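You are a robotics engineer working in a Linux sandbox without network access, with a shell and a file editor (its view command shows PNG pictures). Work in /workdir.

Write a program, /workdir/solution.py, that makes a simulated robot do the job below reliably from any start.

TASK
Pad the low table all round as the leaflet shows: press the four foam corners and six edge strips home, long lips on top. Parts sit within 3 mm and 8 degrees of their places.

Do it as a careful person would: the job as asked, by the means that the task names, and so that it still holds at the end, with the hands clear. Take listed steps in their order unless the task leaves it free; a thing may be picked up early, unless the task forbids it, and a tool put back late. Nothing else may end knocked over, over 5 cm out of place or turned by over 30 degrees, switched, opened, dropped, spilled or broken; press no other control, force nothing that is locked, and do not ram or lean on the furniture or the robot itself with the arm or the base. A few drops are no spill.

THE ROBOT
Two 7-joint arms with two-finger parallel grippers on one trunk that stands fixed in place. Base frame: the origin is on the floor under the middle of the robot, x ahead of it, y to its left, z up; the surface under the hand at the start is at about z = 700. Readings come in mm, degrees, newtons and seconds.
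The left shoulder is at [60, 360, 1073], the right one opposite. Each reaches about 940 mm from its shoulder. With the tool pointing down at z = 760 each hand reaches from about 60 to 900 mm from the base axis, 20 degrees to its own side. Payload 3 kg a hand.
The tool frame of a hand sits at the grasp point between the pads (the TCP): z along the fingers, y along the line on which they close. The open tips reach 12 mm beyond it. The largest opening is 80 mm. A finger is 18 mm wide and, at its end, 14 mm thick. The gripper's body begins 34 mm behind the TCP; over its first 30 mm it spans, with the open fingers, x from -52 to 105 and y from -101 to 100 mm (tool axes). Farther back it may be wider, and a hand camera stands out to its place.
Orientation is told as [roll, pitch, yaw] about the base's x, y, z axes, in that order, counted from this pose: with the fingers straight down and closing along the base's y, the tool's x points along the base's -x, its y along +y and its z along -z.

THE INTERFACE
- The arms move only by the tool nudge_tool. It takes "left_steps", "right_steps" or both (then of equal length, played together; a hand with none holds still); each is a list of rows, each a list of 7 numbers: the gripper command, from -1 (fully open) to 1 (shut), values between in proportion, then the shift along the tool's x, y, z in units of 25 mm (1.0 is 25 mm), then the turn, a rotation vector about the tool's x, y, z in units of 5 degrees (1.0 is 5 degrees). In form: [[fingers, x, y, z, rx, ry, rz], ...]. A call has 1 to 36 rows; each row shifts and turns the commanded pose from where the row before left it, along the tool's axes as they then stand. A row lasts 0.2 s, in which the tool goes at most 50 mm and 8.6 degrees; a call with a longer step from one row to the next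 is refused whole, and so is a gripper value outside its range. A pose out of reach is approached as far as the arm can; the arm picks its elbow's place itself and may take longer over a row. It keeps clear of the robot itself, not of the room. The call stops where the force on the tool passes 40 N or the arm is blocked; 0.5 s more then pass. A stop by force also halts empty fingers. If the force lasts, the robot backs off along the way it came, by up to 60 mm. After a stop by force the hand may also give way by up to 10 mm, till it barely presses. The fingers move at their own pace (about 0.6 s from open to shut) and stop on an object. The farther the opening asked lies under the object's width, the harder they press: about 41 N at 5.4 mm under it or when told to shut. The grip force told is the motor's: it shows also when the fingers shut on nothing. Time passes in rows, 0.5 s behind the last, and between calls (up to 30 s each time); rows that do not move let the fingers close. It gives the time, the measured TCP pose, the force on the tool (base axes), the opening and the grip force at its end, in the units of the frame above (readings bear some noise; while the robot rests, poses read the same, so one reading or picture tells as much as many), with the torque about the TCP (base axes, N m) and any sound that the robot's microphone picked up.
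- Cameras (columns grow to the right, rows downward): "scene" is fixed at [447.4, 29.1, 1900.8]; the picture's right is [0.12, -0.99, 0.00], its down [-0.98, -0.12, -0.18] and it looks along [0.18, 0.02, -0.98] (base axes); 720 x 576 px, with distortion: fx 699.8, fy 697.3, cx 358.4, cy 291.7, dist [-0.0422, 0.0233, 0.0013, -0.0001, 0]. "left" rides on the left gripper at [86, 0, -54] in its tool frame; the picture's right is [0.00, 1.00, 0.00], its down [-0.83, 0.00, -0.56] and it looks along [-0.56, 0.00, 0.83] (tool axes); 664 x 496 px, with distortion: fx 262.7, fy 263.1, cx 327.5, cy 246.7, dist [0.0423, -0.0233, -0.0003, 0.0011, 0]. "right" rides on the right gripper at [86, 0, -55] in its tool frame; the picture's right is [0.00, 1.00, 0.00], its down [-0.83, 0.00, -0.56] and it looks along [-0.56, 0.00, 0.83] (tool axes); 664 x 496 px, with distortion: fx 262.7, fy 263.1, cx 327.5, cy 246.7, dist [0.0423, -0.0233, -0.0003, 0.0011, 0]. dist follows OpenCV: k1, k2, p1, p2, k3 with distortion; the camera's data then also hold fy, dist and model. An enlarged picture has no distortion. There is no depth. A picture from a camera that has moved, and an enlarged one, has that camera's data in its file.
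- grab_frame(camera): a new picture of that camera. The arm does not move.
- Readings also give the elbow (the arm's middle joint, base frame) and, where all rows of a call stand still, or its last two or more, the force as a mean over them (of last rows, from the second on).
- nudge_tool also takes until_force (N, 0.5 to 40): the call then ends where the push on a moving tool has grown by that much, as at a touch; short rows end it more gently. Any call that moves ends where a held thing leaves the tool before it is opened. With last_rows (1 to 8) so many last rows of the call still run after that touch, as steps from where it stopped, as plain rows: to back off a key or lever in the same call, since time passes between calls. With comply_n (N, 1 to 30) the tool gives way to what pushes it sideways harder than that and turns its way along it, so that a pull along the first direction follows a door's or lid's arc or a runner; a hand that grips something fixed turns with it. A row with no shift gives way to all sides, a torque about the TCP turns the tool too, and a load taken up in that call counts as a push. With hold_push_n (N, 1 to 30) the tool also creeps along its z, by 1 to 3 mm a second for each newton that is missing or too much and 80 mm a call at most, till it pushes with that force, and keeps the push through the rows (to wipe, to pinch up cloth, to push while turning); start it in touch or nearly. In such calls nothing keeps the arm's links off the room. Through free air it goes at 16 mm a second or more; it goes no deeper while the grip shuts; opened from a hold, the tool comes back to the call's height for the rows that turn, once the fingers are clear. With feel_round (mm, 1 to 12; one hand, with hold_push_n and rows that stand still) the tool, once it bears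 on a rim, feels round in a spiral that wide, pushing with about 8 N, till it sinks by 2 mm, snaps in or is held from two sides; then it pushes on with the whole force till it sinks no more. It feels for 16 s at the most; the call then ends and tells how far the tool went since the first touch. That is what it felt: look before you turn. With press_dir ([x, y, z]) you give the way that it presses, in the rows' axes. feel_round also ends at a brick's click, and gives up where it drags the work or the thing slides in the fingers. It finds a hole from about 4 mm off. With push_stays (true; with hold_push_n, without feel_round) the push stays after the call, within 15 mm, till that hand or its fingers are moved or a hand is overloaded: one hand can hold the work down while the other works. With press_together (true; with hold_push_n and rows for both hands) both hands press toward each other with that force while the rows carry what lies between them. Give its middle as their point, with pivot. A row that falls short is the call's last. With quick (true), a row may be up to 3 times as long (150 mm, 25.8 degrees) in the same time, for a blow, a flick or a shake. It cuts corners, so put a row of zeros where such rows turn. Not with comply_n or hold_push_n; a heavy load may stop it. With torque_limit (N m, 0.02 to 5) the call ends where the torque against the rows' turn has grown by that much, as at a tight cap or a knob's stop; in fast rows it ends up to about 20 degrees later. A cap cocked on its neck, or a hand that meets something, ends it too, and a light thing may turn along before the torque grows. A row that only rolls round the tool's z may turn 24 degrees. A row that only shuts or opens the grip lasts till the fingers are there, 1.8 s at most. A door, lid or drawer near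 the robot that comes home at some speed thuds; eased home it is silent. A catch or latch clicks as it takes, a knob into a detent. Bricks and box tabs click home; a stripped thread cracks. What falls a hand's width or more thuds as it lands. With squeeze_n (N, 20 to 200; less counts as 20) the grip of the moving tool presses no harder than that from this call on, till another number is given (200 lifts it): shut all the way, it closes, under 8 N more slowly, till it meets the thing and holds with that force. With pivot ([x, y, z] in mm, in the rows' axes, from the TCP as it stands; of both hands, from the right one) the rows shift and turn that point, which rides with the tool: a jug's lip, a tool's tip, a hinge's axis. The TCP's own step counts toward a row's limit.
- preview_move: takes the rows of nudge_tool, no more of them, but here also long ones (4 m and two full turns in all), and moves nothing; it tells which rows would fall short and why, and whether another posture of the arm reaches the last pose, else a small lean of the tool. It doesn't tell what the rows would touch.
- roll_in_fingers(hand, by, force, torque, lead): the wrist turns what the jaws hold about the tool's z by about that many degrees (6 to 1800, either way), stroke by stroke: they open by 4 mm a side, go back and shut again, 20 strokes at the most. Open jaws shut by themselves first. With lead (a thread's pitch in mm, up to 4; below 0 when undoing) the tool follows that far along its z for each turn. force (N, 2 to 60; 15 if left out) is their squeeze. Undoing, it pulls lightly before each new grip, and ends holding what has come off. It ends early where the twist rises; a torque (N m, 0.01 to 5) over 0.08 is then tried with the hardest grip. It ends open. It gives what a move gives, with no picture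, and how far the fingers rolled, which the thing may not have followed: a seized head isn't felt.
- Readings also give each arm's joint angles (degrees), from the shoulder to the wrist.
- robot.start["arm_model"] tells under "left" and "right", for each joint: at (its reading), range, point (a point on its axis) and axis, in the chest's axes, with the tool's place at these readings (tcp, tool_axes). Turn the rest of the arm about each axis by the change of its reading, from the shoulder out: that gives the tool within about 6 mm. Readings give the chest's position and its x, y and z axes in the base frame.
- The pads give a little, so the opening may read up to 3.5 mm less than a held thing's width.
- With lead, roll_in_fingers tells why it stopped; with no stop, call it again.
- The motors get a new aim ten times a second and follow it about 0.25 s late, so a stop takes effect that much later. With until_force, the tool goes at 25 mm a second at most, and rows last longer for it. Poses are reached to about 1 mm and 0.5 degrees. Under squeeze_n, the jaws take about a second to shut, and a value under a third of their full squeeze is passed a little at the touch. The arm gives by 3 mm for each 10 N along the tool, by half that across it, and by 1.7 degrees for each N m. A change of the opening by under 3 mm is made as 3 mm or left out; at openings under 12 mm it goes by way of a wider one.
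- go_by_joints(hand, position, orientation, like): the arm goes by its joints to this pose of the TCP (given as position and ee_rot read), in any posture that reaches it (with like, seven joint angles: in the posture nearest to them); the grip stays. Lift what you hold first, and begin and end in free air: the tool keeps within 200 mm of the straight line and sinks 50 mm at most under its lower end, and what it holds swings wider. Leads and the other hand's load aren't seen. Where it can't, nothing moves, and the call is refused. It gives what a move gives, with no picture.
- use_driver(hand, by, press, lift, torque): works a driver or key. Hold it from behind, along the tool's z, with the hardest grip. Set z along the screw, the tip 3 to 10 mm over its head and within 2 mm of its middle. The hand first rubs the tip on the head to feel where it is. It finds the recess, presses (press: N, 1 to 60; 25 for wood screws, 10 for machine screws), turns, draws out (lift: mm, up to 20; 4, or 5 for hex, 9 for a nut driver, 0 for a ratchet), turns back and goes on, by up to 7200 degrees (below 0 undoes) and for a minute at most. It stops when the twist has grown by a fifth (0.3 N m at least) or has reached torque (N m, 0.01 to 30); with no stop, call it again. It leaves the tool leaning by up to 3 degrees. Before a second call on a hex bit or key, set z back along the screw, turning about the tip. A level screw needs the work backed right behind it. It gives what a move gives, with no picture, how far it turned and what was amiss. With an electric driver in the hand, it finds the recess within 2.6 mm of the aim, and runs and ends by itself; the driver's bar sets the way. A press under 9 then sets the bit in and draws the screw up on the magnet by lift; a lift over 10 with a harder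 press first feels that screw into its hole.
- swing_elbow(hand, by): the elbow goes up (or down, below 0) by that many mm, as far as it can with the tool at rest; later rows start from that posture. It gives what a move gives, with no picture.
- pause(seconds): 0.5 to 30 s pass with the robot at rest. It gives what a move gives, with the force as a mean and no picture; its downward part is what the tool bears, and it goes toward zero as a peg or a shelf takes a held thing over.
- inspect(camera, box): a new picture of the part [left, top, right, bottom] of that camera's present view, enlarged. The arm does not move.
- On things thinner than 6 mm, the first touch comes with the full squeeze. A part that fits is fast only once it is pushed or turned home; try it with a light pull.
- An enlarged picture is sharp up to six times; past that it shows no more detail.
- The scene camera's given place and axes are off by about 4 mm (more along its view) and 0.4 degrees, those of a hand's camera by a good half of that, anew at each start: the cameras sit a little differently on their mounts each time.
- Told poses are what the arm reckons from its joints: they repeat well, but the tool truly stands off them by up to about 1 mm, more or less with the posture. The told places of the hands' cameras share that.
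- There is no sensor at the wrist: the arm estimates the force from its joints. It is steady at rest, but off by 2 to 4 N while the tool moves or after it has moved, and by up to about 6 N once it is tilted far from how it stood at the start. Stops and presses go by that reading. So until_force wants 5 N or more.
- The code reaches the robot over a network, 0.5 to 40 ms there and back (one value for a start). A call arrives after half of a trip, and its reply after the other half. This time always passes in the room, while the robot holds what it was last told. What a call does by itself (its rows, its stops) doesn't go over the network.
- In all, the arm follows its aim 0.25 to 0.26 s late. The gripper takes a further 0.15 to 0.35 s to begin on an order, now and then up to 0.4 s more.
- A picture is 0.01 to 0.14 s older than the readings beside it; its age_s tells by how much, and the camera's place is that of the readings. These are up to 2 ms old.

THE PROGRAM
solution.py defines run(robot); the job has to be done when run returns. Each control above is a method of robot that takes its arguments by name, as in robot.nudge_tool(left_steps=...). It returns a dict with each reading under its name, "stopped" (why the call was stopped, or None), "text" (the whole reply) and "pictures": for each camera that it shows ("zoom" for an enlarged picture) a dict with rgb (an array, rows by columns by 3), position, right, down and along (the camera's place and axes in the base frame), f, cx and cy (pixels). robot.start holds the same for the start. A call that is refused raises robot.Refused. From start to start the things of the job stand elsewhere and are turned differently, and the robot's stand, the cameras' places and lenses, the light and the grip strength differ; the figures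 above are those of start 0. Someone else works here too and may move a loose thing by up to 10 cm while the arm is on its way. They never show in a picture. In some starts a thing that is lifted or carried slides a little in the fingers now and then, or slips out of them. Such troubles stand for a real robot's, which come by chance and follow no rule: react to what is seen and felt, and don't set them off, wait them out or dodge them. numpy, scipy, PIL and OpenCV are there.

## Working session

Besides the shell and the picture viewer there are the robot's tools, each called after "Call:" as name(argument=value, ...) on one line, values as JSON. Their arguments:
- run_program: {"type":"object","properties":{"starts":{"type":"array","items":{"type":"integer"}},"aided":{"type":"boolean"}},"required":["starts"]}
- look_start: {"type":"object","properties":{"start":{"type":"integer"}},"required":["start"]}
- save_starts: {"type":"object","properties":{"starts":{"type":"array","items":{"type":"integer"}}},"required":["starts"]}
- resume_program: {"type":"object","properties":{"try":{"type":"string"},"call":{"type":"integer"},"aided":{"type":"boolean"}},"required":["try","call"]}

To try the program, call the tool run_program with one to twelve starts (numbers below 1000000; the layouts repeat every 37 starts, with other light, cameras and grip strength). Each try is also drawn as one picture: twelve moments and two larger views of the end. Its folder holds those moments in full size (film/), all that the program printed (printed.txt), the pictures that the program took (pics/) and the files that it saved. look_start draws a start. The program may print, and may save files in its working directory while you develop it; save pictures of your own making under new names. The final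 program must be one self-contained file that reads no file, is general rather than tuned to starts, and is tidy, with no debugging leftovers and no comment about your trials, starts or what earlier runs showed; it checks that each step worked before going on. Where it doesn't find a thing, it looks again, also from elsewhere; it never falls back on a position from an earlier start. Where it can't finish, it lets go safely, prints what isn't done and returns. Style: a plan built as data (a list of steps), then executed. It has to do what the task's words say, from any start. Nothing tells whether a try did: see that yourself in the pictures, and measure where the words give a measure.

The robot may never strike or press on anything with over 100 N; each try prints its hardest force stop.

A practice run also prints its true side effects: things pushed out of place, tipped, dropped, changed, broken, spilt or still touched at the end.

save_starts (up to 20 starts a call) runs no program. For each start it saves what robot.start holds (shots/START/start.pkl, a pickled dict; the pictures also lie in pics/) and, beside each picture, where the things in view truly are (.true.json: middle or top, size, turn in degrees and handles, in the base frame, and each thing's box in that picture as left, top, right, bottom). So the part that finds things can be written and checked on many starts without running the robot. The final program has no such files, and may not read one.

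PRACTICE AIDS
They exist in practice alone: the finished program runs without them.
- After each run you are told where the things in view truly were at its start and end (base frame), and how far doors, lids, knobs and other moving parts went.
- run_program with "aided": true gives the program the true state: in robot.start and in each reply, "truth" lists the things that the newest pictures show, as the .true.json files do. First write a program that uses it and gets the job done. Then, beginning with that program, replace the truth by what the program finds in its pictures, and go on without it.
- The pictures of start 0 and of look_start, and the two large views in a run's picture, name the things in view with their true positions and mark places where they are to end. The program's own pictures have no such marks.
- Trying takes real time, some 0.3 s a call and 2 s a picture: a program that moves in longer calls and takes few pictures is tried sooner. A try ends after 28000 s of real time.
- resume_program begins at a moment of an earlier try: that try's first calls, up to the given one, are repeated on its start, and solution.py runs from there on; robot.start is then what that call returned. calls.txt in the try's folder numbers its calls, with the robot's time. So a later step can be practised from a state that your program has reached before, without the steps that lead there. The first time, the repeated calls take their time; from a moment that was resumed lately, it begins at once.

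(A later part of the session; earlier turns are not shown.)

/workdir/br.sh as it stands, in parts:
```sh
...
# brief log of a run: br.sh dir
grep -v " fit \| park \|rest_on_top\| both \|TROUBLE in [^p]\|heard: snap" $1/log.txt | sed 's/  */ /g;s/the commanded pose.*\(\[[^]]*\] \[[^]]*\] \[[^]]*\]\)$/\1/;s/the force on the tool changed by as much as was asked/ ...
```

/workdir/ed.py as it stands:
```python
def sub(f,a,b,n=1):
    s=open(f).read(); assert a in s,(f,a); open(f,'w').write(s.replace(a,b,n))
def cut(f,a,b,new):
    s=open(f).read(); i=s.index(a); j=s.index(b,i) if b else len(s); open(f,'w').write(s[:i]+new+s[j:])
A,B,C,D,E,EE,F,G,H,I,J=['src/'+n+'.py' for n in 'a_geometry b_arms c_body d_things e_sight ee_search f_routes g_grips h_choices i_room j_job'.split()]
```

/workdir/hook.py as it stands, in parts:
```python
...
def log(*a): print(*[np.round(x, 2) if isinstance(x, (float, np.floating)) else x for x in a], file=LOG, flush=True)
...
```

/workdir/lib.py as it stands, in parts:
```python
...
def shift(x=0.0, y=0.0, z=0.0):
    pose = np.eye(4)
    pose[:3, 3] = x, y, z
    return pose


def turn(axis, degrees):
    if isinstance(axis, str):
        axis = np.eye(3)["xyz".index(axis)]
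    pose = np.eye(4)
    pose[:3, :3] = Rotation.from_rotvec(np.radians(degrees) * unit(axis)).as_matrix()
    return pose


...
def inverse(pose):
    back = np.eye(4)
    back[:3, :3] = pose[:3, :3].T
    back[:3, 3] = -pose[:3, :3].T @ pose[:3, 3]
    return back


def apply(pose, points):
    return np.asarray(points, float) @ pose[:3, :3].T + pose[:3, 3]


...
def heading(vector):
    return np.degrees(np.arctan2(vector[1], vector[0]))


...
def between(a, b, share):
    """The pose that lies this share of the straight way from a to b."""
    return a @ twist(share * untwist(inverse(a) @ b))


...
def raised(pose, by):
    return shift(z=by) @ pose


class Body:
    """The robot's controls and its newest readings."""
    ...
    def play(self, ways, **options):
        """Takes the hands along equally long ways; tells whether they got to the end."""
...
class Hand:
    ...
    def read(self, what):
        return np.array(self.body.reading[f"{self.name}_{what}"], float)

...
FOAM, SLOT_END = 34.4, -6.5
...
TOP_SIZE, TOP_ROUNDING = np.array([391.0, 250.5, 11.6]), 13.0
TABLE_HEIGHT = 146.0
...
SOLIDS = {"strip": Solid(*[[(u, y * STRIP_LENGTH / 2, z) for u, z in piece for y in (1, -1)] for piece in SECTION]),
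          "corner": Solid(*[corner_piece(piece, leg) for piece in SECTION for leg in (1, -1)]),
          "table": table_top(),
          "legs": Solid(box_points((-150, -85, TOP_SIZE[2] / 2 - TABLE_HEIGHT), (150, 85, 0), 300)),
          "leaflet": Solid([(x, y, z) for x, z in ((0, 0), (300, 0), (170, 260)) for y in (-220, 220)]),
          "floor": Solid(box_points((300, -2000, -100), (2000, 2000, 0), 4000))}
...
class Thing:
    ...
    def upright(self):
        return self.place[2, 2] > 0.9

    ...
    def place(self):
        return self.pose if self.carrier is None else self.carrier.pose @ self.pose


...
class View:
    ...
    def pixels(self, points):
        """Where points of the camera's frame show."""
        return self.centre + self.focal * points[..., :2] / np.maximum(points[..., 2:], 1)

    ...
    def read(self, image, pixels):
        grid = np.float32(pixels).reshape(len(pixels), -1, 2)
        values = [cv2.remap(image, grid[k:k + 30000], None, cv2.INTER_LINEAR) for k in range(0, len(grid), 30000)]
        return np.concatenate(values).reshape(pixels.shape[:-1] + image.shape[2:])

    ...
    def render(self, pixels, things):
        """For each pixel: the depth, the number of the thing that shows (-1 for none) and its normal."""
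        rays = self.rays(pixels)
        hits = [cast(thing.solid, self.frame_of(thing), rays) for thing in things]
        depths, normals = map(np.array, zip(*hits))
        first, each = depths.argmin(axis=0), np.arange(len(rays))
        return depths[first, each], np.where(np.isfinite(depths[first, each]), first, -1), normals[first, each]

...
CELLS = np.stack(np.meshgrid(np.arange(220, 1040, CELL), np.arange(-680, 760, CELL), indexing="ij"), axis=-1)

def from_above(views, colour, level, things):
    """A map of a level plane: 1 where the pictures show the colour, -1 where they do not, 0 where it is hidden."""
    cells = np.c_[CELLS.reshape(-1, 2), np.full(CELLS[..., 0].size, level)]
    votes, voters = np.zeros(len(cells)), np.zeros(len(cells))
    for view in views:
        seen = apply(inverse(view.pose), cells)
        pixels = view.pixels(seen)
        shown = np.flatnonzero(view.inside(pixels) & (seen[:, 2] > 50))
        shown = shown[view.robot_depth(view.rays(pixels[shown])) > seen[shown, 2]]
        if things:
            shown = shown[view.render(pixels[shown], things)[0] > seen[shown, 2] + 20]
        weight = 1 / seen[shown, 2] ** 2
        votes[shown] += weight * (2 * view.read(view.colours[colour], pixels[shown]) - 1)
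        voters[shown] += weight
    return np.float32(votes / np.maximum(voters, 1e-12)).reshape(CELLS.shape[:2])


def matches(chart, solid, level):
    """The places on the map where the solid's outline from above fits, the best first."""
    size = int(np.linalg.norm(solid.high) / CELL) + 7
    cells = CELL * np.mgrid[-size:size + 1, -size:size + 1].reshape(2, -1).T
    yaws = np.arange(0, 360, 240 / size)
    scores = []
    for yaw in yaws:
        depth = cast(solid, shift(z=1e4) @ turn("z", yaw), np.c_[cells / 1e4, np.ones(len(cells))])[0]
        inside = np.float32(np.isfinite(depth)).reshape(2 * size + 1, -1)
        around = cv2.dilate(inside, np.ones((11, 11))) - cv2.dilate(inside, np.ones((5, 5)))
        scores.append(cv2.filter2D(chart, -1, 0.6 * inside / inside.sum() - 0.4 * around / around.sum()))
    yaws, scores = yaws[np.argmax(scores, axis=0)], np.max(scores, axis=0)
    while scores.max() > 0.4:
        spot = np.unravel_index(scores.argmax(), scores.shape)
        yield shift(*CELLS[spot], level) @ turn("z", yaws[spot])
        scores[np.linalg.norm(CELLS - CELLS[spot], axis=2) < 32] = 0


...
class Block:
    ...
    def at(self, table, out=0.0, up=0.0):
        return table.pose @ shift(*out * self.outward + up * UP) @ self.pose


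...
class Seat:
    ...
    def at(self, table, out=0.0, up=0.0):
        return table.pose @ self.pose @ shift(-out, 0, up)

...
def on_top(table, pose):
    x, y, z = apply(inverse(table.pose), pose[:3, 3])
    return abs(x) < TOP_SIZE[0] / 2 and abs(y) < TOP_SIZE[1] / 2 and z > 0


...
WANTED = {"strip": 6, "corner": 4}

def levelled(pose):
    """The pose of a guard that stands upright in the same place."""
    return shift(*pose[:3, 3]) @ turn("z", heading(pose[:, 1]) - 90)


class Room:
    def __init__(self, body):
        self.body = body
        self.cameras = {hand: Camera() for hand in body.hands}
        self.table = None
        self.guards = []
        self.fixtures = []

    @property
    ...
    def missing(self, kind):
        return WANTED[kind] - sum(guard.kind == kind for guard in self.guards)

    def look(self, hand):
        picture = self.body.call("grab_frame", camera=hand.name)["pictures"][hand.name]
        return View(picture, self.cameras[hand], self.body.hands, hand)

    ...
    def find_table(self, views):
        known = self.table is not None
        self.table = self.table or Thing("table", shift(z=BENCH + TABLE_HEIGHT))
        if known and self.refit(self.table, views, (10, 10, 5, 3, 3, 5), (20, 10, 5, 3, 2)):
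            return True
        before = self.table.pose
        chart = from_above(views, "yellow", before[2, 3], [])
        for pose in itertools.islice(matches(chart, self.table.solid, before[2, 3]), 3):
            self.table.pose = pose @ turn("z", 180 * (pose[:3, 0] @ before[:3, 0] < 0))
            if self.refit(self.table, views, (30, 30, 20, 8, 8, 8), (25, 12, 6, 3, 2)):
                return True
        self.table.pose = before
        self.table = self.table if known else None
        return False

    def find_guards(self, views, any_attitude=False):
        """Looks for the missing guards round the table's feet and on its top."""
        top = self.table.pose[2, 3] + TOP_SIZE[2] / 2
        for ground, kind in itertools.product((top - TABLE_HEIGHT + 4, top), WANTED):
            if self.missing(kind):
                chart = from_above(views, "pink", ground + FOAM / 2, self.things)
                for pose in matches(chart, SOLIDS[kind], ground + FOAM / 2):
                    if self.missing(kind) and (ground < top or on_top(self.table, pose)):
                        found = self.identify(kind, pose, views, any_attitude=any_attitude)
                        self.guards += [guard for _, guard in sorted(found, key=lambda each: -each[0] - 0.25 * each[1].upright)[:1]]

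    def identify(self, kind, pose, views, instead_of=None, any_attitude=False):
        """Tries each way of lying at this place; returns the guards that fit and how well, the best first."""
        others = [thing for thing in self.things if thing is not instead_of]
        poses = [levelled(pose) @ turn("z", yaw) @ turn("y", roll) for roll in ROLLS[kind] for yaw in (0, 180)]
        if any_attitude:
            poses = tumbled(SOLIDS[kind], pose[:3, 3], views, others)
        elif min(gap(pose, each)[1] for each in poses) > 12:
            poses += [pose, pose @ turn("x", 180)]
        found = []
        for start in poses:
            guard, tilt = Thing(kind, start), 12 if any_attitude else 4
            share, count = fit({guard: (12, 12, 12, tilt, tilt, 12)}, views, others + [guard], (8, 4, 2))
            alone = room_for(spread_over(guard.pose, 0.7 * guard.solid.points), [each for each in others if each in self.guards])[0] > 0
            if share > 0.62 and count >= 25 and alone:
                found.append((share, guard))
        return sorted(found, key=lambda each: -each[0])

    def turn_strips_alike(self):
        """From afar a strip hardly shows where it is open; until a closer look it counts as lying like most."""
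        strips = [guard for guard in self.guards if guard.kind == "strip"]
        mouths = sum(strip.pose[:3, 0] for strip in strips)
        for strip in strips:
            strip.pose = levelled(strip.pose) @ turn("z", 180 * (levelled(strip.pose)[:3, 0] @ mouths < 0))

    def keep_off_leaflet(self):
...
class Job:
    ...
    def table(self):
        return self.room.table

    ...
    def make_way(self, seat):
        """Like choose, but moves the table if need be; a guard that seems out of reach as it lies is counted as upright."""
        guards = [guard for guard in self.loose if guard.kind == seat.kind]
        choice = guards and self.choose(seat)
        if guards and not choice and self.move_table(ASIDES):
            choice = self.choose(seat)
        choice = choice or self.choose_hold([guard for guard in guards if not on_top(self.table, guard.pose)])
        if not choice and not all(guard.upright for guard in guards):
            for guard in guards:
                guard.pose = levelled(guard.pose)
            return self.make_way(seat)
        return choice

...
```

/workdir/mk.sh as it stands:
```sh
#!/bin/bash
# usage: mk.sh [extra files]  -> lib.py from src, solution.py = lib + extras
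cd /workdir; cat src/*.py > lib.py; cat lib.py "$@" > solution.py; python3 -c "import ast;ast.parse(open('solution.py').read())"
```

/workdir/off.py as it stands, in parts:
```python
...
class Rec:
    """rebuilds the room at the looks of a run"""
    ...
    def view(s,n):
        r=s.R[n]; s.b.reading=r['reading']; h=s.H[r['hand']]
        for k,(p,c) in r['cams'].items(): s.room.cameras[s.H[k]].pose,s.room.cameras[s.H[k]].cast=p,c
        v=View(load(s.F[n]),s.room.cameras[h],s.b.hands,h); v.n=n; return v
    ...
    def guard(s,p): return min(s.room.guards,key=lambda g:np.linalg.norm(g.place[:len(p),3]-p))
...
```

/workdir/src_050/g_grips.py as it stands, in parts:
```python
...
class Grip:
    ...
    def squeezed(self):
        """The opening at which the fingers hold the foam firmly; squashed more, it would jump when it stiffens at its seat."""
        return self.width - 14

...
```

View /workdir/pics/s_412.png

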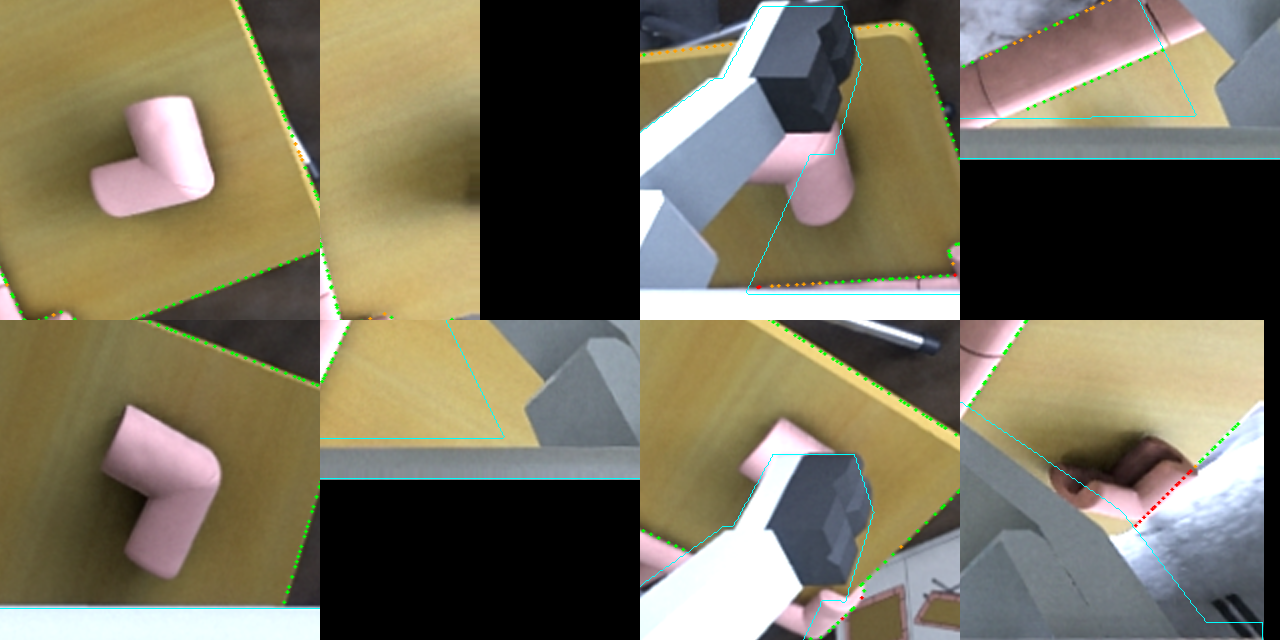

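View /workdir/pics/s_601.png

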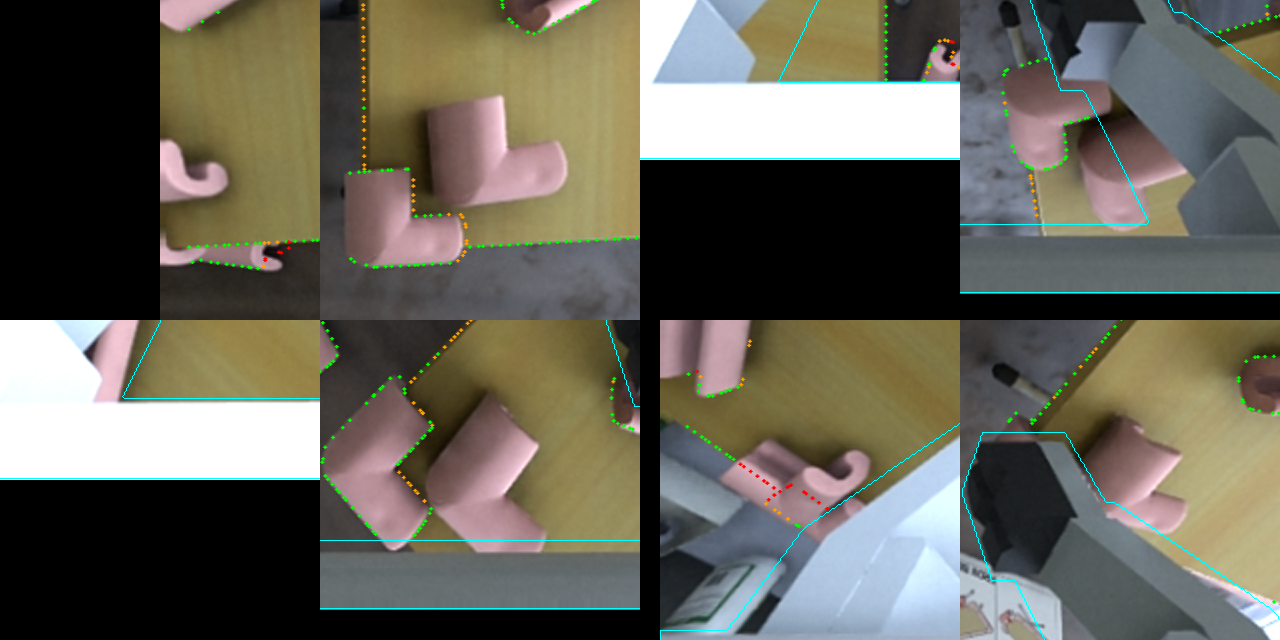

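```bash
cd /workdir && cat > e2.py <<'EOF'
from ed import *
cut(EE,'def from_above(','    votes, voters','''def plane_over(pose, height):
    """The cells of the map, on the plane that lies at this height in the pose's frame."""
    return np.dstack([CELLS, pose[2, 3] + (height - (CELLS - pose[:2, 3]) @ pose[:2, 2]) / pose[2, 2]])


def from_above(views, colour, plane, things):
    """A map of the plane: 1 where the pictures show the colour, -1 where they do not, 0 where it is hidden."""
    cells = plane.reshape(-1, 3)
    margins = np.array([20 * (thing.colour == colour) for thing in things] + [0])
''')
sub(EE,'''            shown = shown[view.render(pixels[shown], things)[0] > seen[shown, 2] + 20]
''','''            depth, first, _ = view.render(pixels[shown], things)
            shown = shown[depth > seen[shown, 2] + margins[first]]
''')
sub(EE,'def matches(chart, solid, level):','def matches(chart, solid, plane):')
sub(EE,'yield shift(*CELLS[spot], level) @','yield shift(*plane[spot]) @')
sub(I,'''        chart = from_above(views, "yellow", before[2, 3], [])
        for pose in itertools.islice(matches(chart, self.table.solid, before[2, 3]), 3):
''','''        plane = plane_over(shift(), before[2, 3])
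        for pose in itertools.islice(matches(from_above(views, "yellow", plane, []), self.table.solid, plane), 3):
''')
cut(I,'        top = self.table.pose[2, 3] + TOP_SIZE[2] / 2\n','                        found = self.identify','''        over_top = (TOP_SIZE[2] + FOAM) / 2
        ground = plane_over(shift(), self.table.pose[2, 3] + over_top - TABLE_HEIGHT + 4)
        for plane, kind in itertools.product((ground, plane_over(self.table.pose, over_top)), WANTED):
            if self.missing(kind):
                for pose in matches(from_above(views, "pink", plane, self.things), SOLIDS[kind], plane):
                    if self.missing(kind) and (plane is ground or on_top(self.table, pose)):
''')
cut(I,'def levelled(pose):','class Room:','')
sub(I,'''    def look(self, hand):''','''    def levelled(self, pose):
        """The pose of a guard that stands upright in the same place."""
        support = self.table.pose if on_top(self.table, pose) else shift()
        pose = inverse(support) @ pose
        return support @ shift(*pose[:3, 3]) @ turn("z", heading(pose[:, 1]) - 90)

    def look(self, hand):''')
s=open(I).read().replace('[levelled(pose)','[self.levelled(pose)')
s=s.replace('''            strip.pose = levelled(strip.pose) @ turn("z", 180 * (levelled(strip.pose)[:3, 0] @ mouths < 0))
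''','''            upright = self.levelled(strip.pose)
            strip.pose = upright @ turn("z", 180 * (upright[:3, 0] @ mouths < 0))
''')
open(I,'w').write(s)
sub(J,'guard.pose = levelled(guard.pose)','guard.pose = self.room.levelled(guard.pose)')
EOF
cp lib.py lib_old.py; python3 e2.py && ./mk.sh hook.py && grep -n "levelled" src/*.py && cat > t71.py <<'EOF'
from off import *
import sys, re, time
np.set_printoptions(precision=0, suppress=True, linewidth=200)
for run in sys.argv[1:]:
    L = open(run + '/log.txt').read().splitlines(); R = Rec(run)
    marks = [(int(m.group(1)), m.group(2)) for l in L for m in [re.match(r'#(\d+) t=\d+ (\w+)', l)] if m and m.group(2) in ('search', 'pad', 'recover', 'put_table_back','look_over')]
    seen = set()
    for (n0, w), (n1, _) in zip(marks, marks[1:]):
        if w != 'search': continue
        ns = [n for n in R.R if n0 < n <= n1]
        if not ns: continue
        views = [R.view(n) for n in ns]; R.at(ns[-1]); room = R.room
        T = {}
        for n in ns:
            for t in R.R[n]['reading'].get('truth', []):
                if 'foam' in t['name'] and 'size' in t: T[tuple(np.round(np.array(t['centre']) / 6))] = t
        tops = [t for t in T.values() if on_top(room.table, shift(*t['centre'])) and apply(inverse(room.table.pose), np.array(t['centre'], float))[2] > 11]
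        key = tuple(sorted(tuple(np.round(np.array(t['centre']) / 20)) for t in tops))
        if not tops or key in seen: continue
        seen.add(key)
        room.guards = [g for g in room.guards if not (g.carrier is None and on_top(room.table, g.pose))]
        known = list(room.guards); t0 = time.time()
        for k in range(2, len(views) + 1, 2):
            room.find_guards(views[:k])
            if k > 2: room.find_guards(views[:k], any_attitude=True)
            if not any(map(room.missing, WANTED)): break
        new = [g for g in room.guards if g not in known]
        out = []
        for g in new:
            t = min(T.values(), key=lambda t: np.linalg.norm(t['centre'] - g.pose[:3, 3]))
            out.append(f"{g.kind}/{t['name'][5:11]} err {np.linalg.norm(t['centre'] - g.pose[:3, 3]):.0f} tilt {np.degrees(np.arccos(g.pose[2,2])):.0f}/{t['tilt']}")
        print(run[5:], n0, 'views', k, 'of', len(views), 'on top', len(tops), out, 'MISSING' * any(map(room.missing, WANTED)), f'{time.time() - t0:.0f}s', flush=True)
EOF
(timeout 550 python3 t71.py runs/050_start{100,113,25,51,72,102} > o1.txt 2>&1 &  timeout 550 python3 t71.py runs/050_start{103,106,108} runs/049_start{25,51,10} > o2.txt 2>&1; wait); cat o1.txt o2.txt
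```

```text
src/i_room.py:27:    def levelled(self, pose):
src/i_room.py:79:        poses = [self.levelled(pose) @ turn("z", yaw) @ turn("y", roll) for roll in ROLLS[kind] for yaw in (0, 180)]
src/i_room.py:98:            upright = self.levelled(strip.pose)
src/j_job.py:285:                guard.pose = self.room.levelled(guard.pose)
050_start100 412 views 2 of 8 on top 1 ['corner/corner err 2 tilt 3/87']  1s
050_start113 229 views 2 of 2 on top 1 ['strip/edge s err 0 tilt 5/96']  1s
050_start113 293 views 2 of 2 on top 1 ['strip/edge s err 1 tilt 9/147']  1s
050_start113 483 views 2 of 8 on top 2 ['strip/edge s err 1 tilt 121/146', 'corner/corner err 3 tilt 6/85']  2s
050_start113 601 views 2 of 8 on top 2 ['strip/edge s err 1 tilt 121/146', 'corner/corner err 2 tilt 6/85']  2s
050_start51 136 views 2 of 2 on top 1 ['corner/corner err 1 tilt 8/85']  1s
050_start51 874 views 2 of 2 on top 1 ['strip/edge s err 1 tilt 6/21']  1s
050_start51 1472 views 2 of 2 on top 4 []  0s
050_start103 434 views 2 of 2 on top 1 []  0s
050_start103 490 views 2 of 8 on top 1 ['corner/corner err 2 tilt 2/91']  1s
050_start103 531 views 2 of 8 on top 1 ['corner/corner err 3 tilt 2/90']  1s
050_start103 630 views 2 of 2 on top 1 ['corner/corner err 3 tilt 1/90']  1s
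050_start103 1026 views 2 of 8 on top 1 ['strip/edge s err 6 tilt 5/173']  1s
050_start106 507 views 2 of 2 on top 1 ['corner/corner err 6 tilt 4/92']  1s
050_start108 711 views 2 of 2 on top 1 ['strip/edge s err 3 tilt 65/27']  1s
050_start108 774 views 2 of 8 on top 1 ['strip/edge s err 2 tilt 3/176']  1s
050_start108 956 views 2 of 2 on top 4 []  0s
049_start25 466 views 2 of 2 on top 1 ['corner/corner err 6 tilt 8/83']  1s
049_start25 609 views 2 of 8 on top 1 ['corner/corner err 2 tilt 7/83']  1s
049_start51 325 views 2 of 2 on top 1 ['strip/edge s err 2 tilt 6/96']  1s
049_start51 444 views 2 of 2 on top 1 ['strip/edge s err 4 tilt 7/84']  1s
049_start51 475 views 2 of 8 on top 1 ['strip/edge s err 3 tilt 84/177']  1s
049_start51 522 views 2 of 2 on top 2 ['strip/edge s err 7 tilt 7/177', 'strip/edge s err 1 tilt 7/95']  1s
049_start51 820 views 2 of 2 on top 2 ['strip/edge s err 4 tilt 85/177']  1s
049_start10 1122 views 2 of 4 on top 1 ['strip/edge s err 2 tilt 4/91']  1s
```

```bash
cd /workdir && python3 t68.py 2>&1 | tail -12; cat t68.py | head -30; for s in 51 103 108; do echo == $s; grep -n -B7 -A2 "TROUBLE in carry_table" runs/050_start$s/log.txt | sed 's/  */ /g' | cut -c1-170; done
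```

```text
EJ 041_start12 60 grip 3 open 43.5 gap 3.2
  big 041_start27 243 grip 0 gap 7.9 2.0 [ 4.5 -3.2 -1.   3.5 -9.8  0.3]
  big 041_start30 697 grip 29 gap 0.3 2.0 [-1.   1.   1.4  7.3 -2.5  2.3]
EJ 041_start8 58 grip 10 open 43.6 gap 1.5
EJ 048_start25 352 grip 3 open 47.7 gap 1.2
  big 048_start27 393 grip 10 gap 0.9 2.9 [-2.1  0.1  1.2  0.1  7.3 -1.8]
EJ 048_start30 410 grip 14 open 47.2 gap 0.7
EJ 049_start10 402 grip 4 open 48.2 gap 5.6
EJ 049_start51 782 grip 8 open 48.1 gap 2.9
EJ 049_start70 161 grip 7 open 46.3 gap 3.0
[(0, 28), (2, 1), (3, 34), (4, 49), (6, 12), (7, 23), (8, 10), (9, 4), (10, 5), (11, 12), (13, 6), (14, 1), (16, 2), (19, 2), (20, 1), (27, 1), (29, 1), (30, 2)]
[(0, (9, -10, 1, 1)), (1, (9, -10, 1, -1)), (2, (9, -10, -1, 1)), (3, (9, -10, -1, -1)), (4, (9, 0, 1, 1)), (5, (9, 0, 1, -1)), (6, (9, 0, -1, 1)), (7, (9, 0, -1, -1)), (8, (9, 15, 1, 1)), (9, (9, 15, 1, -1)), (10, (9, 15, -1, 1)), (11, (9, 15, -1, -1)), (12, (9, 30, 1, 1)), (13, (9, 30, 1, -1)), (14, (9, 30, -1, 1)), (15, (9, 30, -1, -1)), (16, (12, -10, 1, 1)), (17, (12, -10, 1, -1)), (18, (12, -10, -1, 1)), (19, (12, -10, -1, -1)), (20, (12, 0, 1, 1)), (21, (12, 0, 1, -1)), (22, (12, 0, -1, 1)), (23, (12, 0, -1, -1)), (24, (12, 15, 1, 1)), (25, (12, 15, 1, -1)), (26, (12, 15, -1, 1)), (27, (12, 15, -1, -1)), (28, (12, 30, 1, 1)), (29, (12, 30, 1, -1)), (30, (12, 30, -1, 1)), (31, (12, 30, -1, -1))]
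import re,glob,numpy as np,pickle,sys
np.set_printoptions(precision=1,suppress=True,linewidth=200)
from lib import *
from off import show6
rows=[]
for f in sorted(sum([glob.glob(f'runs/{a}_*/log.txt') for a in ('039','041','048','049')],[])):
    L=open(f).read().splitlines(); prev=None; grip=None; R=None
    for i,l in enumerate(L):
        m=re.search(r'choose \w+ \[.*\] grip (\d+)',l)
        if m: grip=int(m.group(1))
        if 'close_on' in l or 'set_down' in l: prev=None
        m=re.search(r'#(\d+) fit corner (left|right) \w+ .*moved \[([^]]*)\].*open ([\d.]+) ([\d.]+)N gap (\S+)',l)
        if m:
            cur=(int(m.group(1)),np.array(m.group(3).split(),float),float(m.group(4)),float(m.group(6)))
            if prev and prev[2]<60 and cur[2]>60: rows.append((f[5:-8],grip,prev,cur))
            prev=cur
        if prev and prev[2]<60 and re.search('TROUBLE in push_on.*(left the tool|not in the fingers)',l): rows.append((f[5:-8],grip,prev,None)); prev=None
recs={}
def inhand(run,n):
    if run not in recs:
        try: recs[run]={r['n']:r for r in pickle.load(open(f'runs/{run}/rec.pkl','rb'))}
        except Exception: recs[run]={}
    R=recs[run]; k=min([x for x in R if x>n],default=None)
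    if k is None: return None
    for kind,p,c,w in R[k]['things']:
        if c in('left','right') and isinstance(w,tuple): return show6(w[0]@p)
for tag in ('039','041','048','049'):
    r=[x for x in rows if x[0].startswith(tag)]; ok=[x for x in r if x[3]]
    M=np.array([x[3][1] for x in ok]); print(tag,len(r),'ejected',len(r)-len(ok),'soft opening',np.mean([x[2][2] for x in r]).round(1),'mean',M.mean(0),'sd',M.std(0),'gap change',np.percentile([x[3][3]-x[2][3] for x in ok],[5,50,95]))
for x in rows:
== 51
554-#1456 t=2212 put_table_back
555-#1456 t=2212 carry_table 
556- #1460 fit table None ok 0.78 504 moved [ 1.2 0.1 0.6 -0.5 0.5 0. ] err [-0.7 -0.9 0.7] dyaw -0.8 tilt 6.3/6 
557- #1463 both [-0.3 11.1 0.5] [-3. -9.2 1.4] err [ 0.3 -0. 0.8] dyaw -0.8 tilt 6.3/6
558- #1464 both [-1. 10.2 -4.6] [ -1.9 -10.5 -4.4] err [ 0. 5.7 -50.9] dyaw -0.8 tilt 6.3/6
559- #1465 both [-0.8 7.6 -4.9] [-2.7 -8.1 -3.2] err [ 1.3 4.2 -50.8] dyaw -0.2 tilt 5.8/5
560- TROUBLE in both the hands have fallen short
561: TROUBLE in carry_table the hands have fallen short
562- TROUBLE in put_table_back the hands have fallen short
563-#1472 t=2254 recover
== 103
159-#418 t=590 move_table 
160-#418 t=590 carry_table 
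161- #422 fit table None ok 0.63 376 moved [-1. 1.9 -0. 0.1 -0.7 -0.2] err [0.6 0.3 1.6] dyaw -0.0 tilt 5.9/6 
162- #425 both [-2.5 10.8 -3.2] [ 2.3 -12.1 -2.9] err [-1.4 0.7 1.5] dyaw -0.0 tilt 5.9/6
163- #426 both [-1.9 13.3 -7. ] [ 2.2 -13.7 -6.6] err [ 1.2 5.5 -51.2] dyaw -0.0 tilt 5.9/6
164- #427 both [-0.1 14.8 -6.6] [ 0.8 -13.9 -5.3] err [ 1.8 5. -50. ] dyaw 0.1 tilt 6.3/6
165- TROUBLE in both the hands have fallen short
166: TROUBLE in carry_table the hands have fallen short
167- TROUBLE in move_table the hands have fallen short
168- TROUBLE in pad the hands have fallen short
== 108
334- #946 both [-6.5 12.5 -5.3] [ 2.5 -8.2 -8.2] err [ -4.7 4.3 -52.5] dyaw 0.5 tilt 3.2/3
335- #947 both [-3.6 9.2 -5.6] [-0.9 -7.9 -8.1] err [ -4.4 4. -51.8] dyaw 0.4 tilt 3.2/3
336- #948 both [-4.3 1.9 0.6] [-1. -0.2 -1.8] err [-0.9 1.4 -7. ] dyaw 1.4 tilt 3.2/0
337- #956 fit table None FAIL 0.46 512 moved [0. 0. 0. 0. 0. 0.] err [-0.9 1.4 -7. ] dyaw 1.4 tilt 3.2/0 
338- #956 fit table None FAIL 0.41 463 moved [0. 0. 0. 0. 0. 0.] err [ 0.8 -27.3 -7.1] dyaw -6.2 tilt 0.0/0 
339- #956 fit table None FAIL 0.46 505 moved [0. 0. 0. 0. 0. 0.] err [-0.2 5. -7.1] dyaw 2.2 tilt 0.0/0 
340- #956 fit table None FAIL 0.46 504 moved [0. 0. 0. 0. 0. 0.] err [-1.8 37. -7.1] dyaw 1.2 tilt 0.0/0 
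341: TROUBLE in carry_table the table is not where it was
342- TROUBLE in put_table_back the table is not where it was
343-#956 t=1341 recover
```

```bash
cd /workdir && cat t55.py; python3 t55.py runs/050_* | cut -c1-200 | tail -50
```

```text
import re,glob,sys
for d in sorted(sum([glob.glob(f'runs/{a}_start*') for a in sys.argv[1:]],[])):
    T={int(l.split()[0]):float(l.split()[1]) for l in open(d+'/calls.txt') if l[0].isdigit()}
    L=open(d+'/log.txt').read().splitlines(); pick=0; grasp=None; out=[]; stage=''; kind=''
    for i,l in enumerate(L):
        m=re.search(r'#(\d+) close_on',l) or (re.search(r'#(\d+) fit \w+ None ok',l) if 'examine' in L[i-1] and '041' not in d else None)
        if m: grasp=int(m.group(1)); pick+=1; stage='carry'; nfit=0
        m=re.search(r'fit (corner|strip) ',l)
        if m: kind=m.group(1)[0]
        if 'take_places' in l and grasp: stage='lineup0'; nfit=0
        if stage.startswith('lineup') and 'fit table' in l: nfit+=1; stage=f'lineup{nfit}'
        if 'rest_on_top' in l: stage='push'
        if 'set_down' in l: stage='setdown'
        if 'push_home' in l: stage='after'
        m=re.search(r'#(\d+) stopped in row (\d+) .*left the tool',l)
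        if m:
            lost=any('TROUBLE' in x for x in L[i+1:i+3])
            if lost: out.append(f'p{pick}{kind} {stage} r{m.group(2)} +{T[int(m.group(1))]-T[grasp]:.0f}s')
            else: out.append(f'(p{pick}{kind} {stage})')
    print(d[5:],pick,' | '.join(out))
```

```bash
cd /workdir && python3 t55.py 050 | cut -c1-260; sed -i "s/('039','041','048','049')/('048','049','050')/g" t68.py; python3 t68.py 2>&1 | grep -v "^\[" | cut -c1-220; sed -n '1463,1469p' <(grep "^[0-9]" runs/050_start51/calls.txt) | cut -c1-250
```

```text
050_start100 18 p6s carry r4 +6s | p16c carry r1 +0s | p16c carry r24 +11s
050_start101 25 
050_start102 22 (p5s carry) | p12c carry r1 +0s | (p21s carry)
050_start103 42 (p2c carry) | (p4c lineup0) | p16c carry r25 +14s | (p17c carry) | p18c carry r8 +11s | (p20c push) | p24s carry r3 +3s | p28s carry r3 +3s | (p39s setdown) | (p40s carry) | (p40s carry) | (p40s carry)
050_start106 26 (p12c after) | p16s carry r12 +10s | p22s carry r3 +2s
050_start107 20 
050_start108 29 (p12c carry) | (p20s setdown) | p24s carry r1 +7s | (p27s carry)
050_start112 26 (p6c carry) | (p8c carry) | (p14c carry)
050_start113 18 p8s setdown r8 +45s | p14c lineup0 r2 +12s
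050_start25 26 (p1c carry) | (p7s carry) | (p9c carry) | p10c carry r5 +1s | p12c carry r8 +10s
050_start51 53 (p2c push) | (p2c push) | (p2c push) | p6c carry r4 +2s | (p14c after) | (p15c carry) | p18s carry r4 +8s | p22s lineup2 r2 +29s | p26s carry r28 +9s | p31s carry r25 +12s | (p38s setdown) | p46s setdown r20 +8s | (p51s carry)
050_start72 27 p20s lineup5 r3 +41s
048 50 ejected 2 soft opening 48.1 mean [ 0.6 -0.   0.1 -0.3 -1.6 -0.6] sd [1.1 1.1 0.8 2.  2.3 1.4] gap change [-3.1 -0.9  2.1]
049 51 ejected 3 soft opening 47.9 mean [ 0.7  0.   0.3 -0.3 -1.7  0.2] sd [0.9 1.3 0.8 1.9 1.8 1.6] gap change [-2.6 -0.8  2.4]
050 50 ejected 1 soft opening 55.2 mean [ 0.5 -0.1  0.4 -0.3 -1.   0.2] sd [0.7 0.8 0.6 1.  1.5 0.9] gap change [-1.9 -0.7  1.2]
EJ 048_start25 352 grip 3 open 47.7 gap 1.2
  big 048_start27 393 grip 10 gap 0.9 2.9 [-2.1  0.1  1.2  0.1  7.3 -1.8]
EJ 048_start30 410 grip 14 open 47.2 gap 0.7
EJ 049_start10 402 grip 4 open 48.2 gap 5.6
EJ 049_start51 782 grip 8 open 48.1 gap 2.9
EJ 049_start70 161 grip 7 open 46.3 gap 3.0
EJ 050_start113 458 grip 23 open 55.4 gap 2.1
1463 2228.9 s nudge_tool
1464 2231.9 s nudge_tool
1465 2238.8 s nudge_tool
1466 2242.9 s nudge_tool
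1467 2245.3 s nudge_tool
1468 2247.6 s nudge_tool
1469 2249.5 s nudge_tool
```

```bash
cd /workdir && python3 t55.py 048 049 | cut -c1-230; for s in 102 25; do grep -n -B6 -A2 "TROUBLE in pad the corner is not in the fingers" runs/050_start$s/log.txt | sed 's/  */ /g' | cut -c1-190; done; grep -n -B5 -A2 "TROUBLE in pad the corner is not in the fingers" runs/050_start51/log.txt | sed 's/  */ /g' | cut -c1-190
```

```text
048_start10 44 (p14s setdown) | (p19s carry) | (p19s carry) | p27s after r3 +80s | p32s after r6 +76s | p37s carry r3 +3s | p39s carry r11 +5s
048_start12 37 (p12c setdown) | p25s carry r1 +1s
048_start16 28 p26s carry r4 +5s
048_start2 22 
048_start24 27 p14s lineup2 r1 +30s
048_start25 30 p10c lineup1 r4 +24s | p12c carry r8 +20s | (p19c setdown) | (p23s carry)
048_start26 25 p18s after r3 +72s
048_start27 24 p14c carry r10 +13s
048_start3 27 (p14s push)
048_start30 14 p8s carry r3 +6s | p14c lineup1 r5 +26s
048_start31 30 (p14s push)
048_start8 20 (p12c after)
049_start10 41 (p4c lineup0) | p10c lineup1 r6 +45s | (p12c lineup0) | p19s carry r12 +9s | p25s setdown r5 +6s | p29s setdown r8 +10s | (p31s setdown) | p34s carry r6 +4s
049_start12 27 (p4c lineup4) | (p6c setdown) | (p8c lineup0) | (p14c lineup0) | (p19c lineup0) | (p21s push)
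049_start25 18 p10c carry r8 +10s | (p14c setdown) | (p16c lineup0)
049_start26 34 (p2c setdown) | (p4c lineup0) | (p4c lineup0) | (p8c lineup0) | (p14c setdown) | (p16c lineup0) | (p16c lineup4) | (p16c lineup4) | (p18c lineup0) | (p21c carry)
049_start30 22 p12c carry r11 +9s
049_start31 20 (p2c lineup0) | (p10c lineup0)
049_start42 24 (p2c lineup0) | (p12c lineup0) | (p14c setdown)
049_start51 23 (p2c push) | (p4c lineup0) | p6s carry r10 +5s | p12s carry r3 +2s | p23c lineup0 r1 +32s | p23c lineup0 r3 +43s
049_start55 26 
049_start60 20 (p4c lineup0)
049_start70 28 (p4c lineup0) | (p4c lineup0) | (p15c carry)
049_start72 22 (p4c lineup0) | (p4c push) | (p4c push) | (p12c lineup0)
131- #355 by joints [-12.2 -5.1 -3.3 123.2 -0.4 62. -80.3] 499.7
132- #355 choose right [ 617.6 -205.6 729.9] grip 24 
133- #358 examine True err [-0.3 1.3 0.9] dyaw -0.2 tilt 0.3/90 0.97 0.0 0.04 0.69
134- #360 fit corner None ok 0.96 209 moved [-0.2 -0.1 -0.3 0.1 -0.1 0.2] err [-0.5 1.2 0.6] dyaw -0.1 tilt 0.3/90 
135- #366 close_on short [-0.1 0. 0.2] [ 0. -1.3 0.9]
136- #367 stopped in row 1 (right hand): the held thing left the tool; the commanded pose is now the measured one [] [0.0, 0.3, -1.1] [0.1, -0.9, 0.4] [ 612.2 -213.7 749.2]
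137: TROUBLE in pad the corner is not in the fingers
138-#372 t=527 recover
139-#376 t=531 search
110- #326 choose right [ 616.3 -304.8 733.7] grip 3 
111- #329 examine True err [-0.7 -0. -0.2] dyaw 0.6 tilt 0.8/90 0.92 0.01 0.09 0.46
112- #331 fit corner None ok 0.89 195 moved [ 0.1 0.1 1.3 -0.9 -0.1 -0.6] err [-0.7 -0. 1.2] dyaw 0.0 tilt 0.4/90 
113- #338 stopped in row 1 (right hand): the held thing left the tool; the commanded pose is now the measured one [] [-0.8, 0.8, 0.2] [-0.6, 0.5, 0.7]
114- #344 close_on short [0. 0. 0.2] [-0.5 0.5 0.8]
115- #345 stopped in row 5 (right hand): the held thing left the tool; the commanded pose is now the measured one [] [-1.1, 1.0, 0.2] [-0.5, 1.2, 1.0] [ 623.4 -297.8 769.4]
116: TROUBLE in pad the corner is not in the fingers
117-#350 t=455 recover
118-#354 t=459 search
89- #207 choose right [ 617.1 -404.5 735.1] grip 7 
90- #210 examine True err [-0.9 -0.7 0.1] dyaw 0.3 tilt 0.4/90 0.96 0.01 0.08 0.31
91- #212 fit corner None ok 0.91 192 moved [ 0.3 0.7 1.8 -0.8 0.3 -0.4] err [-0.6 -0.1 1.9] dyaw -0.1 tilt 0.7/90 
92- #220 close_on short [-0. 0. 0.2] [-2.3 0. 1. ]
93- #221 stopped in row 4 (right hand): the held thing left the tool; the commanded pose is now the measured one [] [0.9, -0.9, 0.0] [-1.5, -0.5, 0.2] [ 623.9 -399. 769.6]
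94: TROUBLE in pad the corner is not in the fingers
95-#226 t=331 recover
96-#230 t=335 search
```

```bash
cd /workdir && cat res.py && sed -i 's/return self.width - 14/return 0.87 * self.width - 9.5/' src/g_grips.py && cat > x7.py <<'EOF'
def run(robot):
    b = Body(robot); np.set_printoptions(precision=1, suppress=True, linewidth=200)
    for h in b.hands: h.asked = 70
    print([(h.pose[:3,3], h.force, np.degrees(h.joints)) for h in b.hands])
    goals = [raised(h.pose, -71) for h in b.hands]; starts = [h.pose for h in b.hands]
    ways = {h: [between(h.pose, g, (k+1)/18) for k in range(18)] for h, g in zip(b.hands, goals)}
    print(b.play(ways), b.reading['text'][:300])
    print([((h.pose - g)[:3,3], h.force, np.degrees(h.joints)) for h, g in zip(b.hands, goals)])
    robot.grab_frame(camera='scene')
EOF
./mk.sh x7.py
```

```text
"""usage: res.py run look script  -> solution.py that restores the job's state at that look and runs script's test(job)"""
import sys, pickle, base64, subprocess, re
run, n, script = sys.argv[1], int(sys.argv[2]), sys.argv[3]
R = {r['n']: r for r in pickle.load(open(f'runs/{run}/rec.pkl', 'rb'))}
r = R[max(k for k in R if k <= n)]
first = next(iter(R.values()))['reading']
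state = dict(r, reading=None, model=first['arm_model'], n=n)
def plain(x):
    import numpy as np
    if isinstance(x, np.ndarray): return ('A', x.tolist())
    if isinstance(x, np.generic): return x.item()
    if isinstance(x, dict): return {k: plain(v) for k, v in x.items()}
    if isinstance(x, (list, tuple)): return [plain(v) for v in x]
    return x
open('restore.py', 'w').write(f'''
def unplain(x):
    if isinstance(x, tuple): return np.array(x[1])
    if isinstance(x, dict): return {{k: unplain(v) for k, v in x.items()}}
    if isinstance(x, list): return [unplain(v) for v in x]
    return x
STATE = unplain({plain(state)!r})
def restored(robot):
    robot.start['arm_model'] = STATE['model']
    job = Job(robot); room = job.room; H = {{h.name: h for h in job.hands}}; T = STATE['things']; job.body.n = STATE['n']
    JOB.append(job)
    for k, (p, c) in STATE['cams'].items(): room.cameras[H[k]].pose, room.cameras[H[k]].cast = p, c
    room.table = Thing('table', T[0][1])
    room.guards = [Thing(k, p, {{'table': room.table, **H}}.get(c), w and (Grip(*(w + [w[1] + 14])[:3], 0) if isinstance(w, list) else Grip(inverse(p), w, 0))) for k, p, c, w in T[2:] if k != 'leaflet']
    room.fixtures = [Thing(k, p) for k, p, c, w in T[2:] if k == 'leaflet']
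    for g in room.carried_by(room.table): job.filled[min(job.seats, key=lambda s: gap(s.pose, g.pose)[0])] = g
    job.home = STATE.get('home', room.table.pose)
    for h in job.hands:
        held = room.carried_by(h)
        h.asked = STATE['asked'][h.name] if 'asked' in STATE else held[0].width - 6.5 if held else h.opening
        h.squeezing = bool(held)
    return job
def run(robot):
    try: test(restored(robot))
    except Exception: log(traceback.format_exc()); raise
    finally: pickle.dump(REC, open('rec.pkl', 'wb'))
''')
subprocess.run(['./mk.sh', 'hook.py', 'restore.py', script])
```

Call:
resume_program(try="050_start103", call=427, aided=true)

```text
start 103: the program ran to its end; ended at 646 s after 2 calls; force stops 0; side effects: low guard1 is still touched; low guard2 is still touched; low guard3 is still touched; picture: runs/051_start103/film.png
truly, at the start (base frame, mm): low table middle [608.0, 128.0, 788.0], turned -92.0 degrees; foam corner piece middle [568.0, 405.0, 732.0], turned 41.0 degrees; foam corner piece middle [567.0, -156.0, 732.0], turned 44.0 degrees; foam corner piece middle [567.0, -254.0, 732.0], turned 47.0 degrees; foam corner piece middle [566.0, 499.0, 732.0], turned 50.0 degrees; foam edge strip middle [661.0, 465.0, 732.0], turned -88.0 degrees; foam edge strip middle [661.0, -205.0, 732.0], turned -93.0 degrees; foam edge strip middle [733.0, 465.0, 732.0], turned -91.0 degrees; foam edge strip middle [733.0, -205.0, 732.0], turned -88.0 degrees; foam edge strip middle [805.0, 465.0, 732.0], turned -93.0 degrees; foam edge strip middle [805.0, -205.0, 732.0], turned -91.0 degrees; sponge middle [522.0, -385.0, 716.0]
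truly, at the end (base frame, mm): low table middle [567.0, 91.0, 795.0], turned -91.0 degrees; foam corner piece middle [575.0, 347.0, 732.0], turned 38.0 degrees; foam corner piece middle [460.0, 277.0, 852.0], turned -136.0 degrees; foam corner piece middle [674.0, -87.0, 873.0], turned 44.0 degrees; foam corner piece middle [680.0, 273.0, 852.0], turned 134.0 degrees; foam edge strip middle [688.0, 163.0, 859.0], turned 89.0 degrees; foam edge strip middle [661.0, -205.0, 732.0], turned -93.0 degrees; foam edge strip middle [733.0, 465.0, 732.0], turned -91.0 degrees; foam edge strip middle [733.0, -205.0, 732.0], turned -88.0 degrees; foam edge strip middle [685.0, 22.0, 867.0], turned 89.0 degrees; foam edge strip middle [805.0, -205.0, 732.0], turned -91.0 degrees; dark work board middle [785.0, 130.0, 707.0], turned -90.0 degrees; sponge middle [522.0, -385.0, 716.0]; spare corner guard middle [559.0, -489.0, 719.0], turned -134.0 degrees; guard leaflet middle [979.0, 130.0, 848.0], turned -90.0 degrees
truly, parts that move: spray bottle trigger turns from 0 (shut) to 20 (open) degrees: -0 at the start, -0 to -0 on the way, -0 at the end
[(array([568.9, 291.7, 882.7]), array([-0.1, 14.8, -6.6]), array([  22.1,   13.4,  -20. ,  134.2,   55.7,   41.7, -134.6])), (array([ 561.3, -114.4,  909.9]), array([  0.8, -13.9,  -5.3]), array([  8.1,  12.6,  16.9, 133.1,  32.1,  24.7, -93.7]))]
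True time: 646.3
left_position: [569.1, 292.2, 828.1]
left_ee_rot: [0.2, -28.8, -91.2]
left_ft_force: [-1.8, 4.9, 37.9]
left_ft_torque: [0.22, 3.09, -0.64]
left_opening: 71.5
left_gripper_force: 0.0
left_joint angles: [22.3, 22.9, -20.3, 129.7, 58.5, 44.3, -136.4]
left_elbow: [249.9, 313.1, 1334.1]
right
[(array([ 0.2,  0.5, 16.4]), array([-1.8,  4.9, 37.9]), array([  22.3,   22.9,  -20.3,  129.7,   58.5,   44.3, -136.4])), (array([-1.6,  7.3,  3.8]), array([-0.8, -1.7,  1. ]), array([  7.1,  22.7,  19.8, 131.7,  35.8,  15.8, -99.4]))]
```

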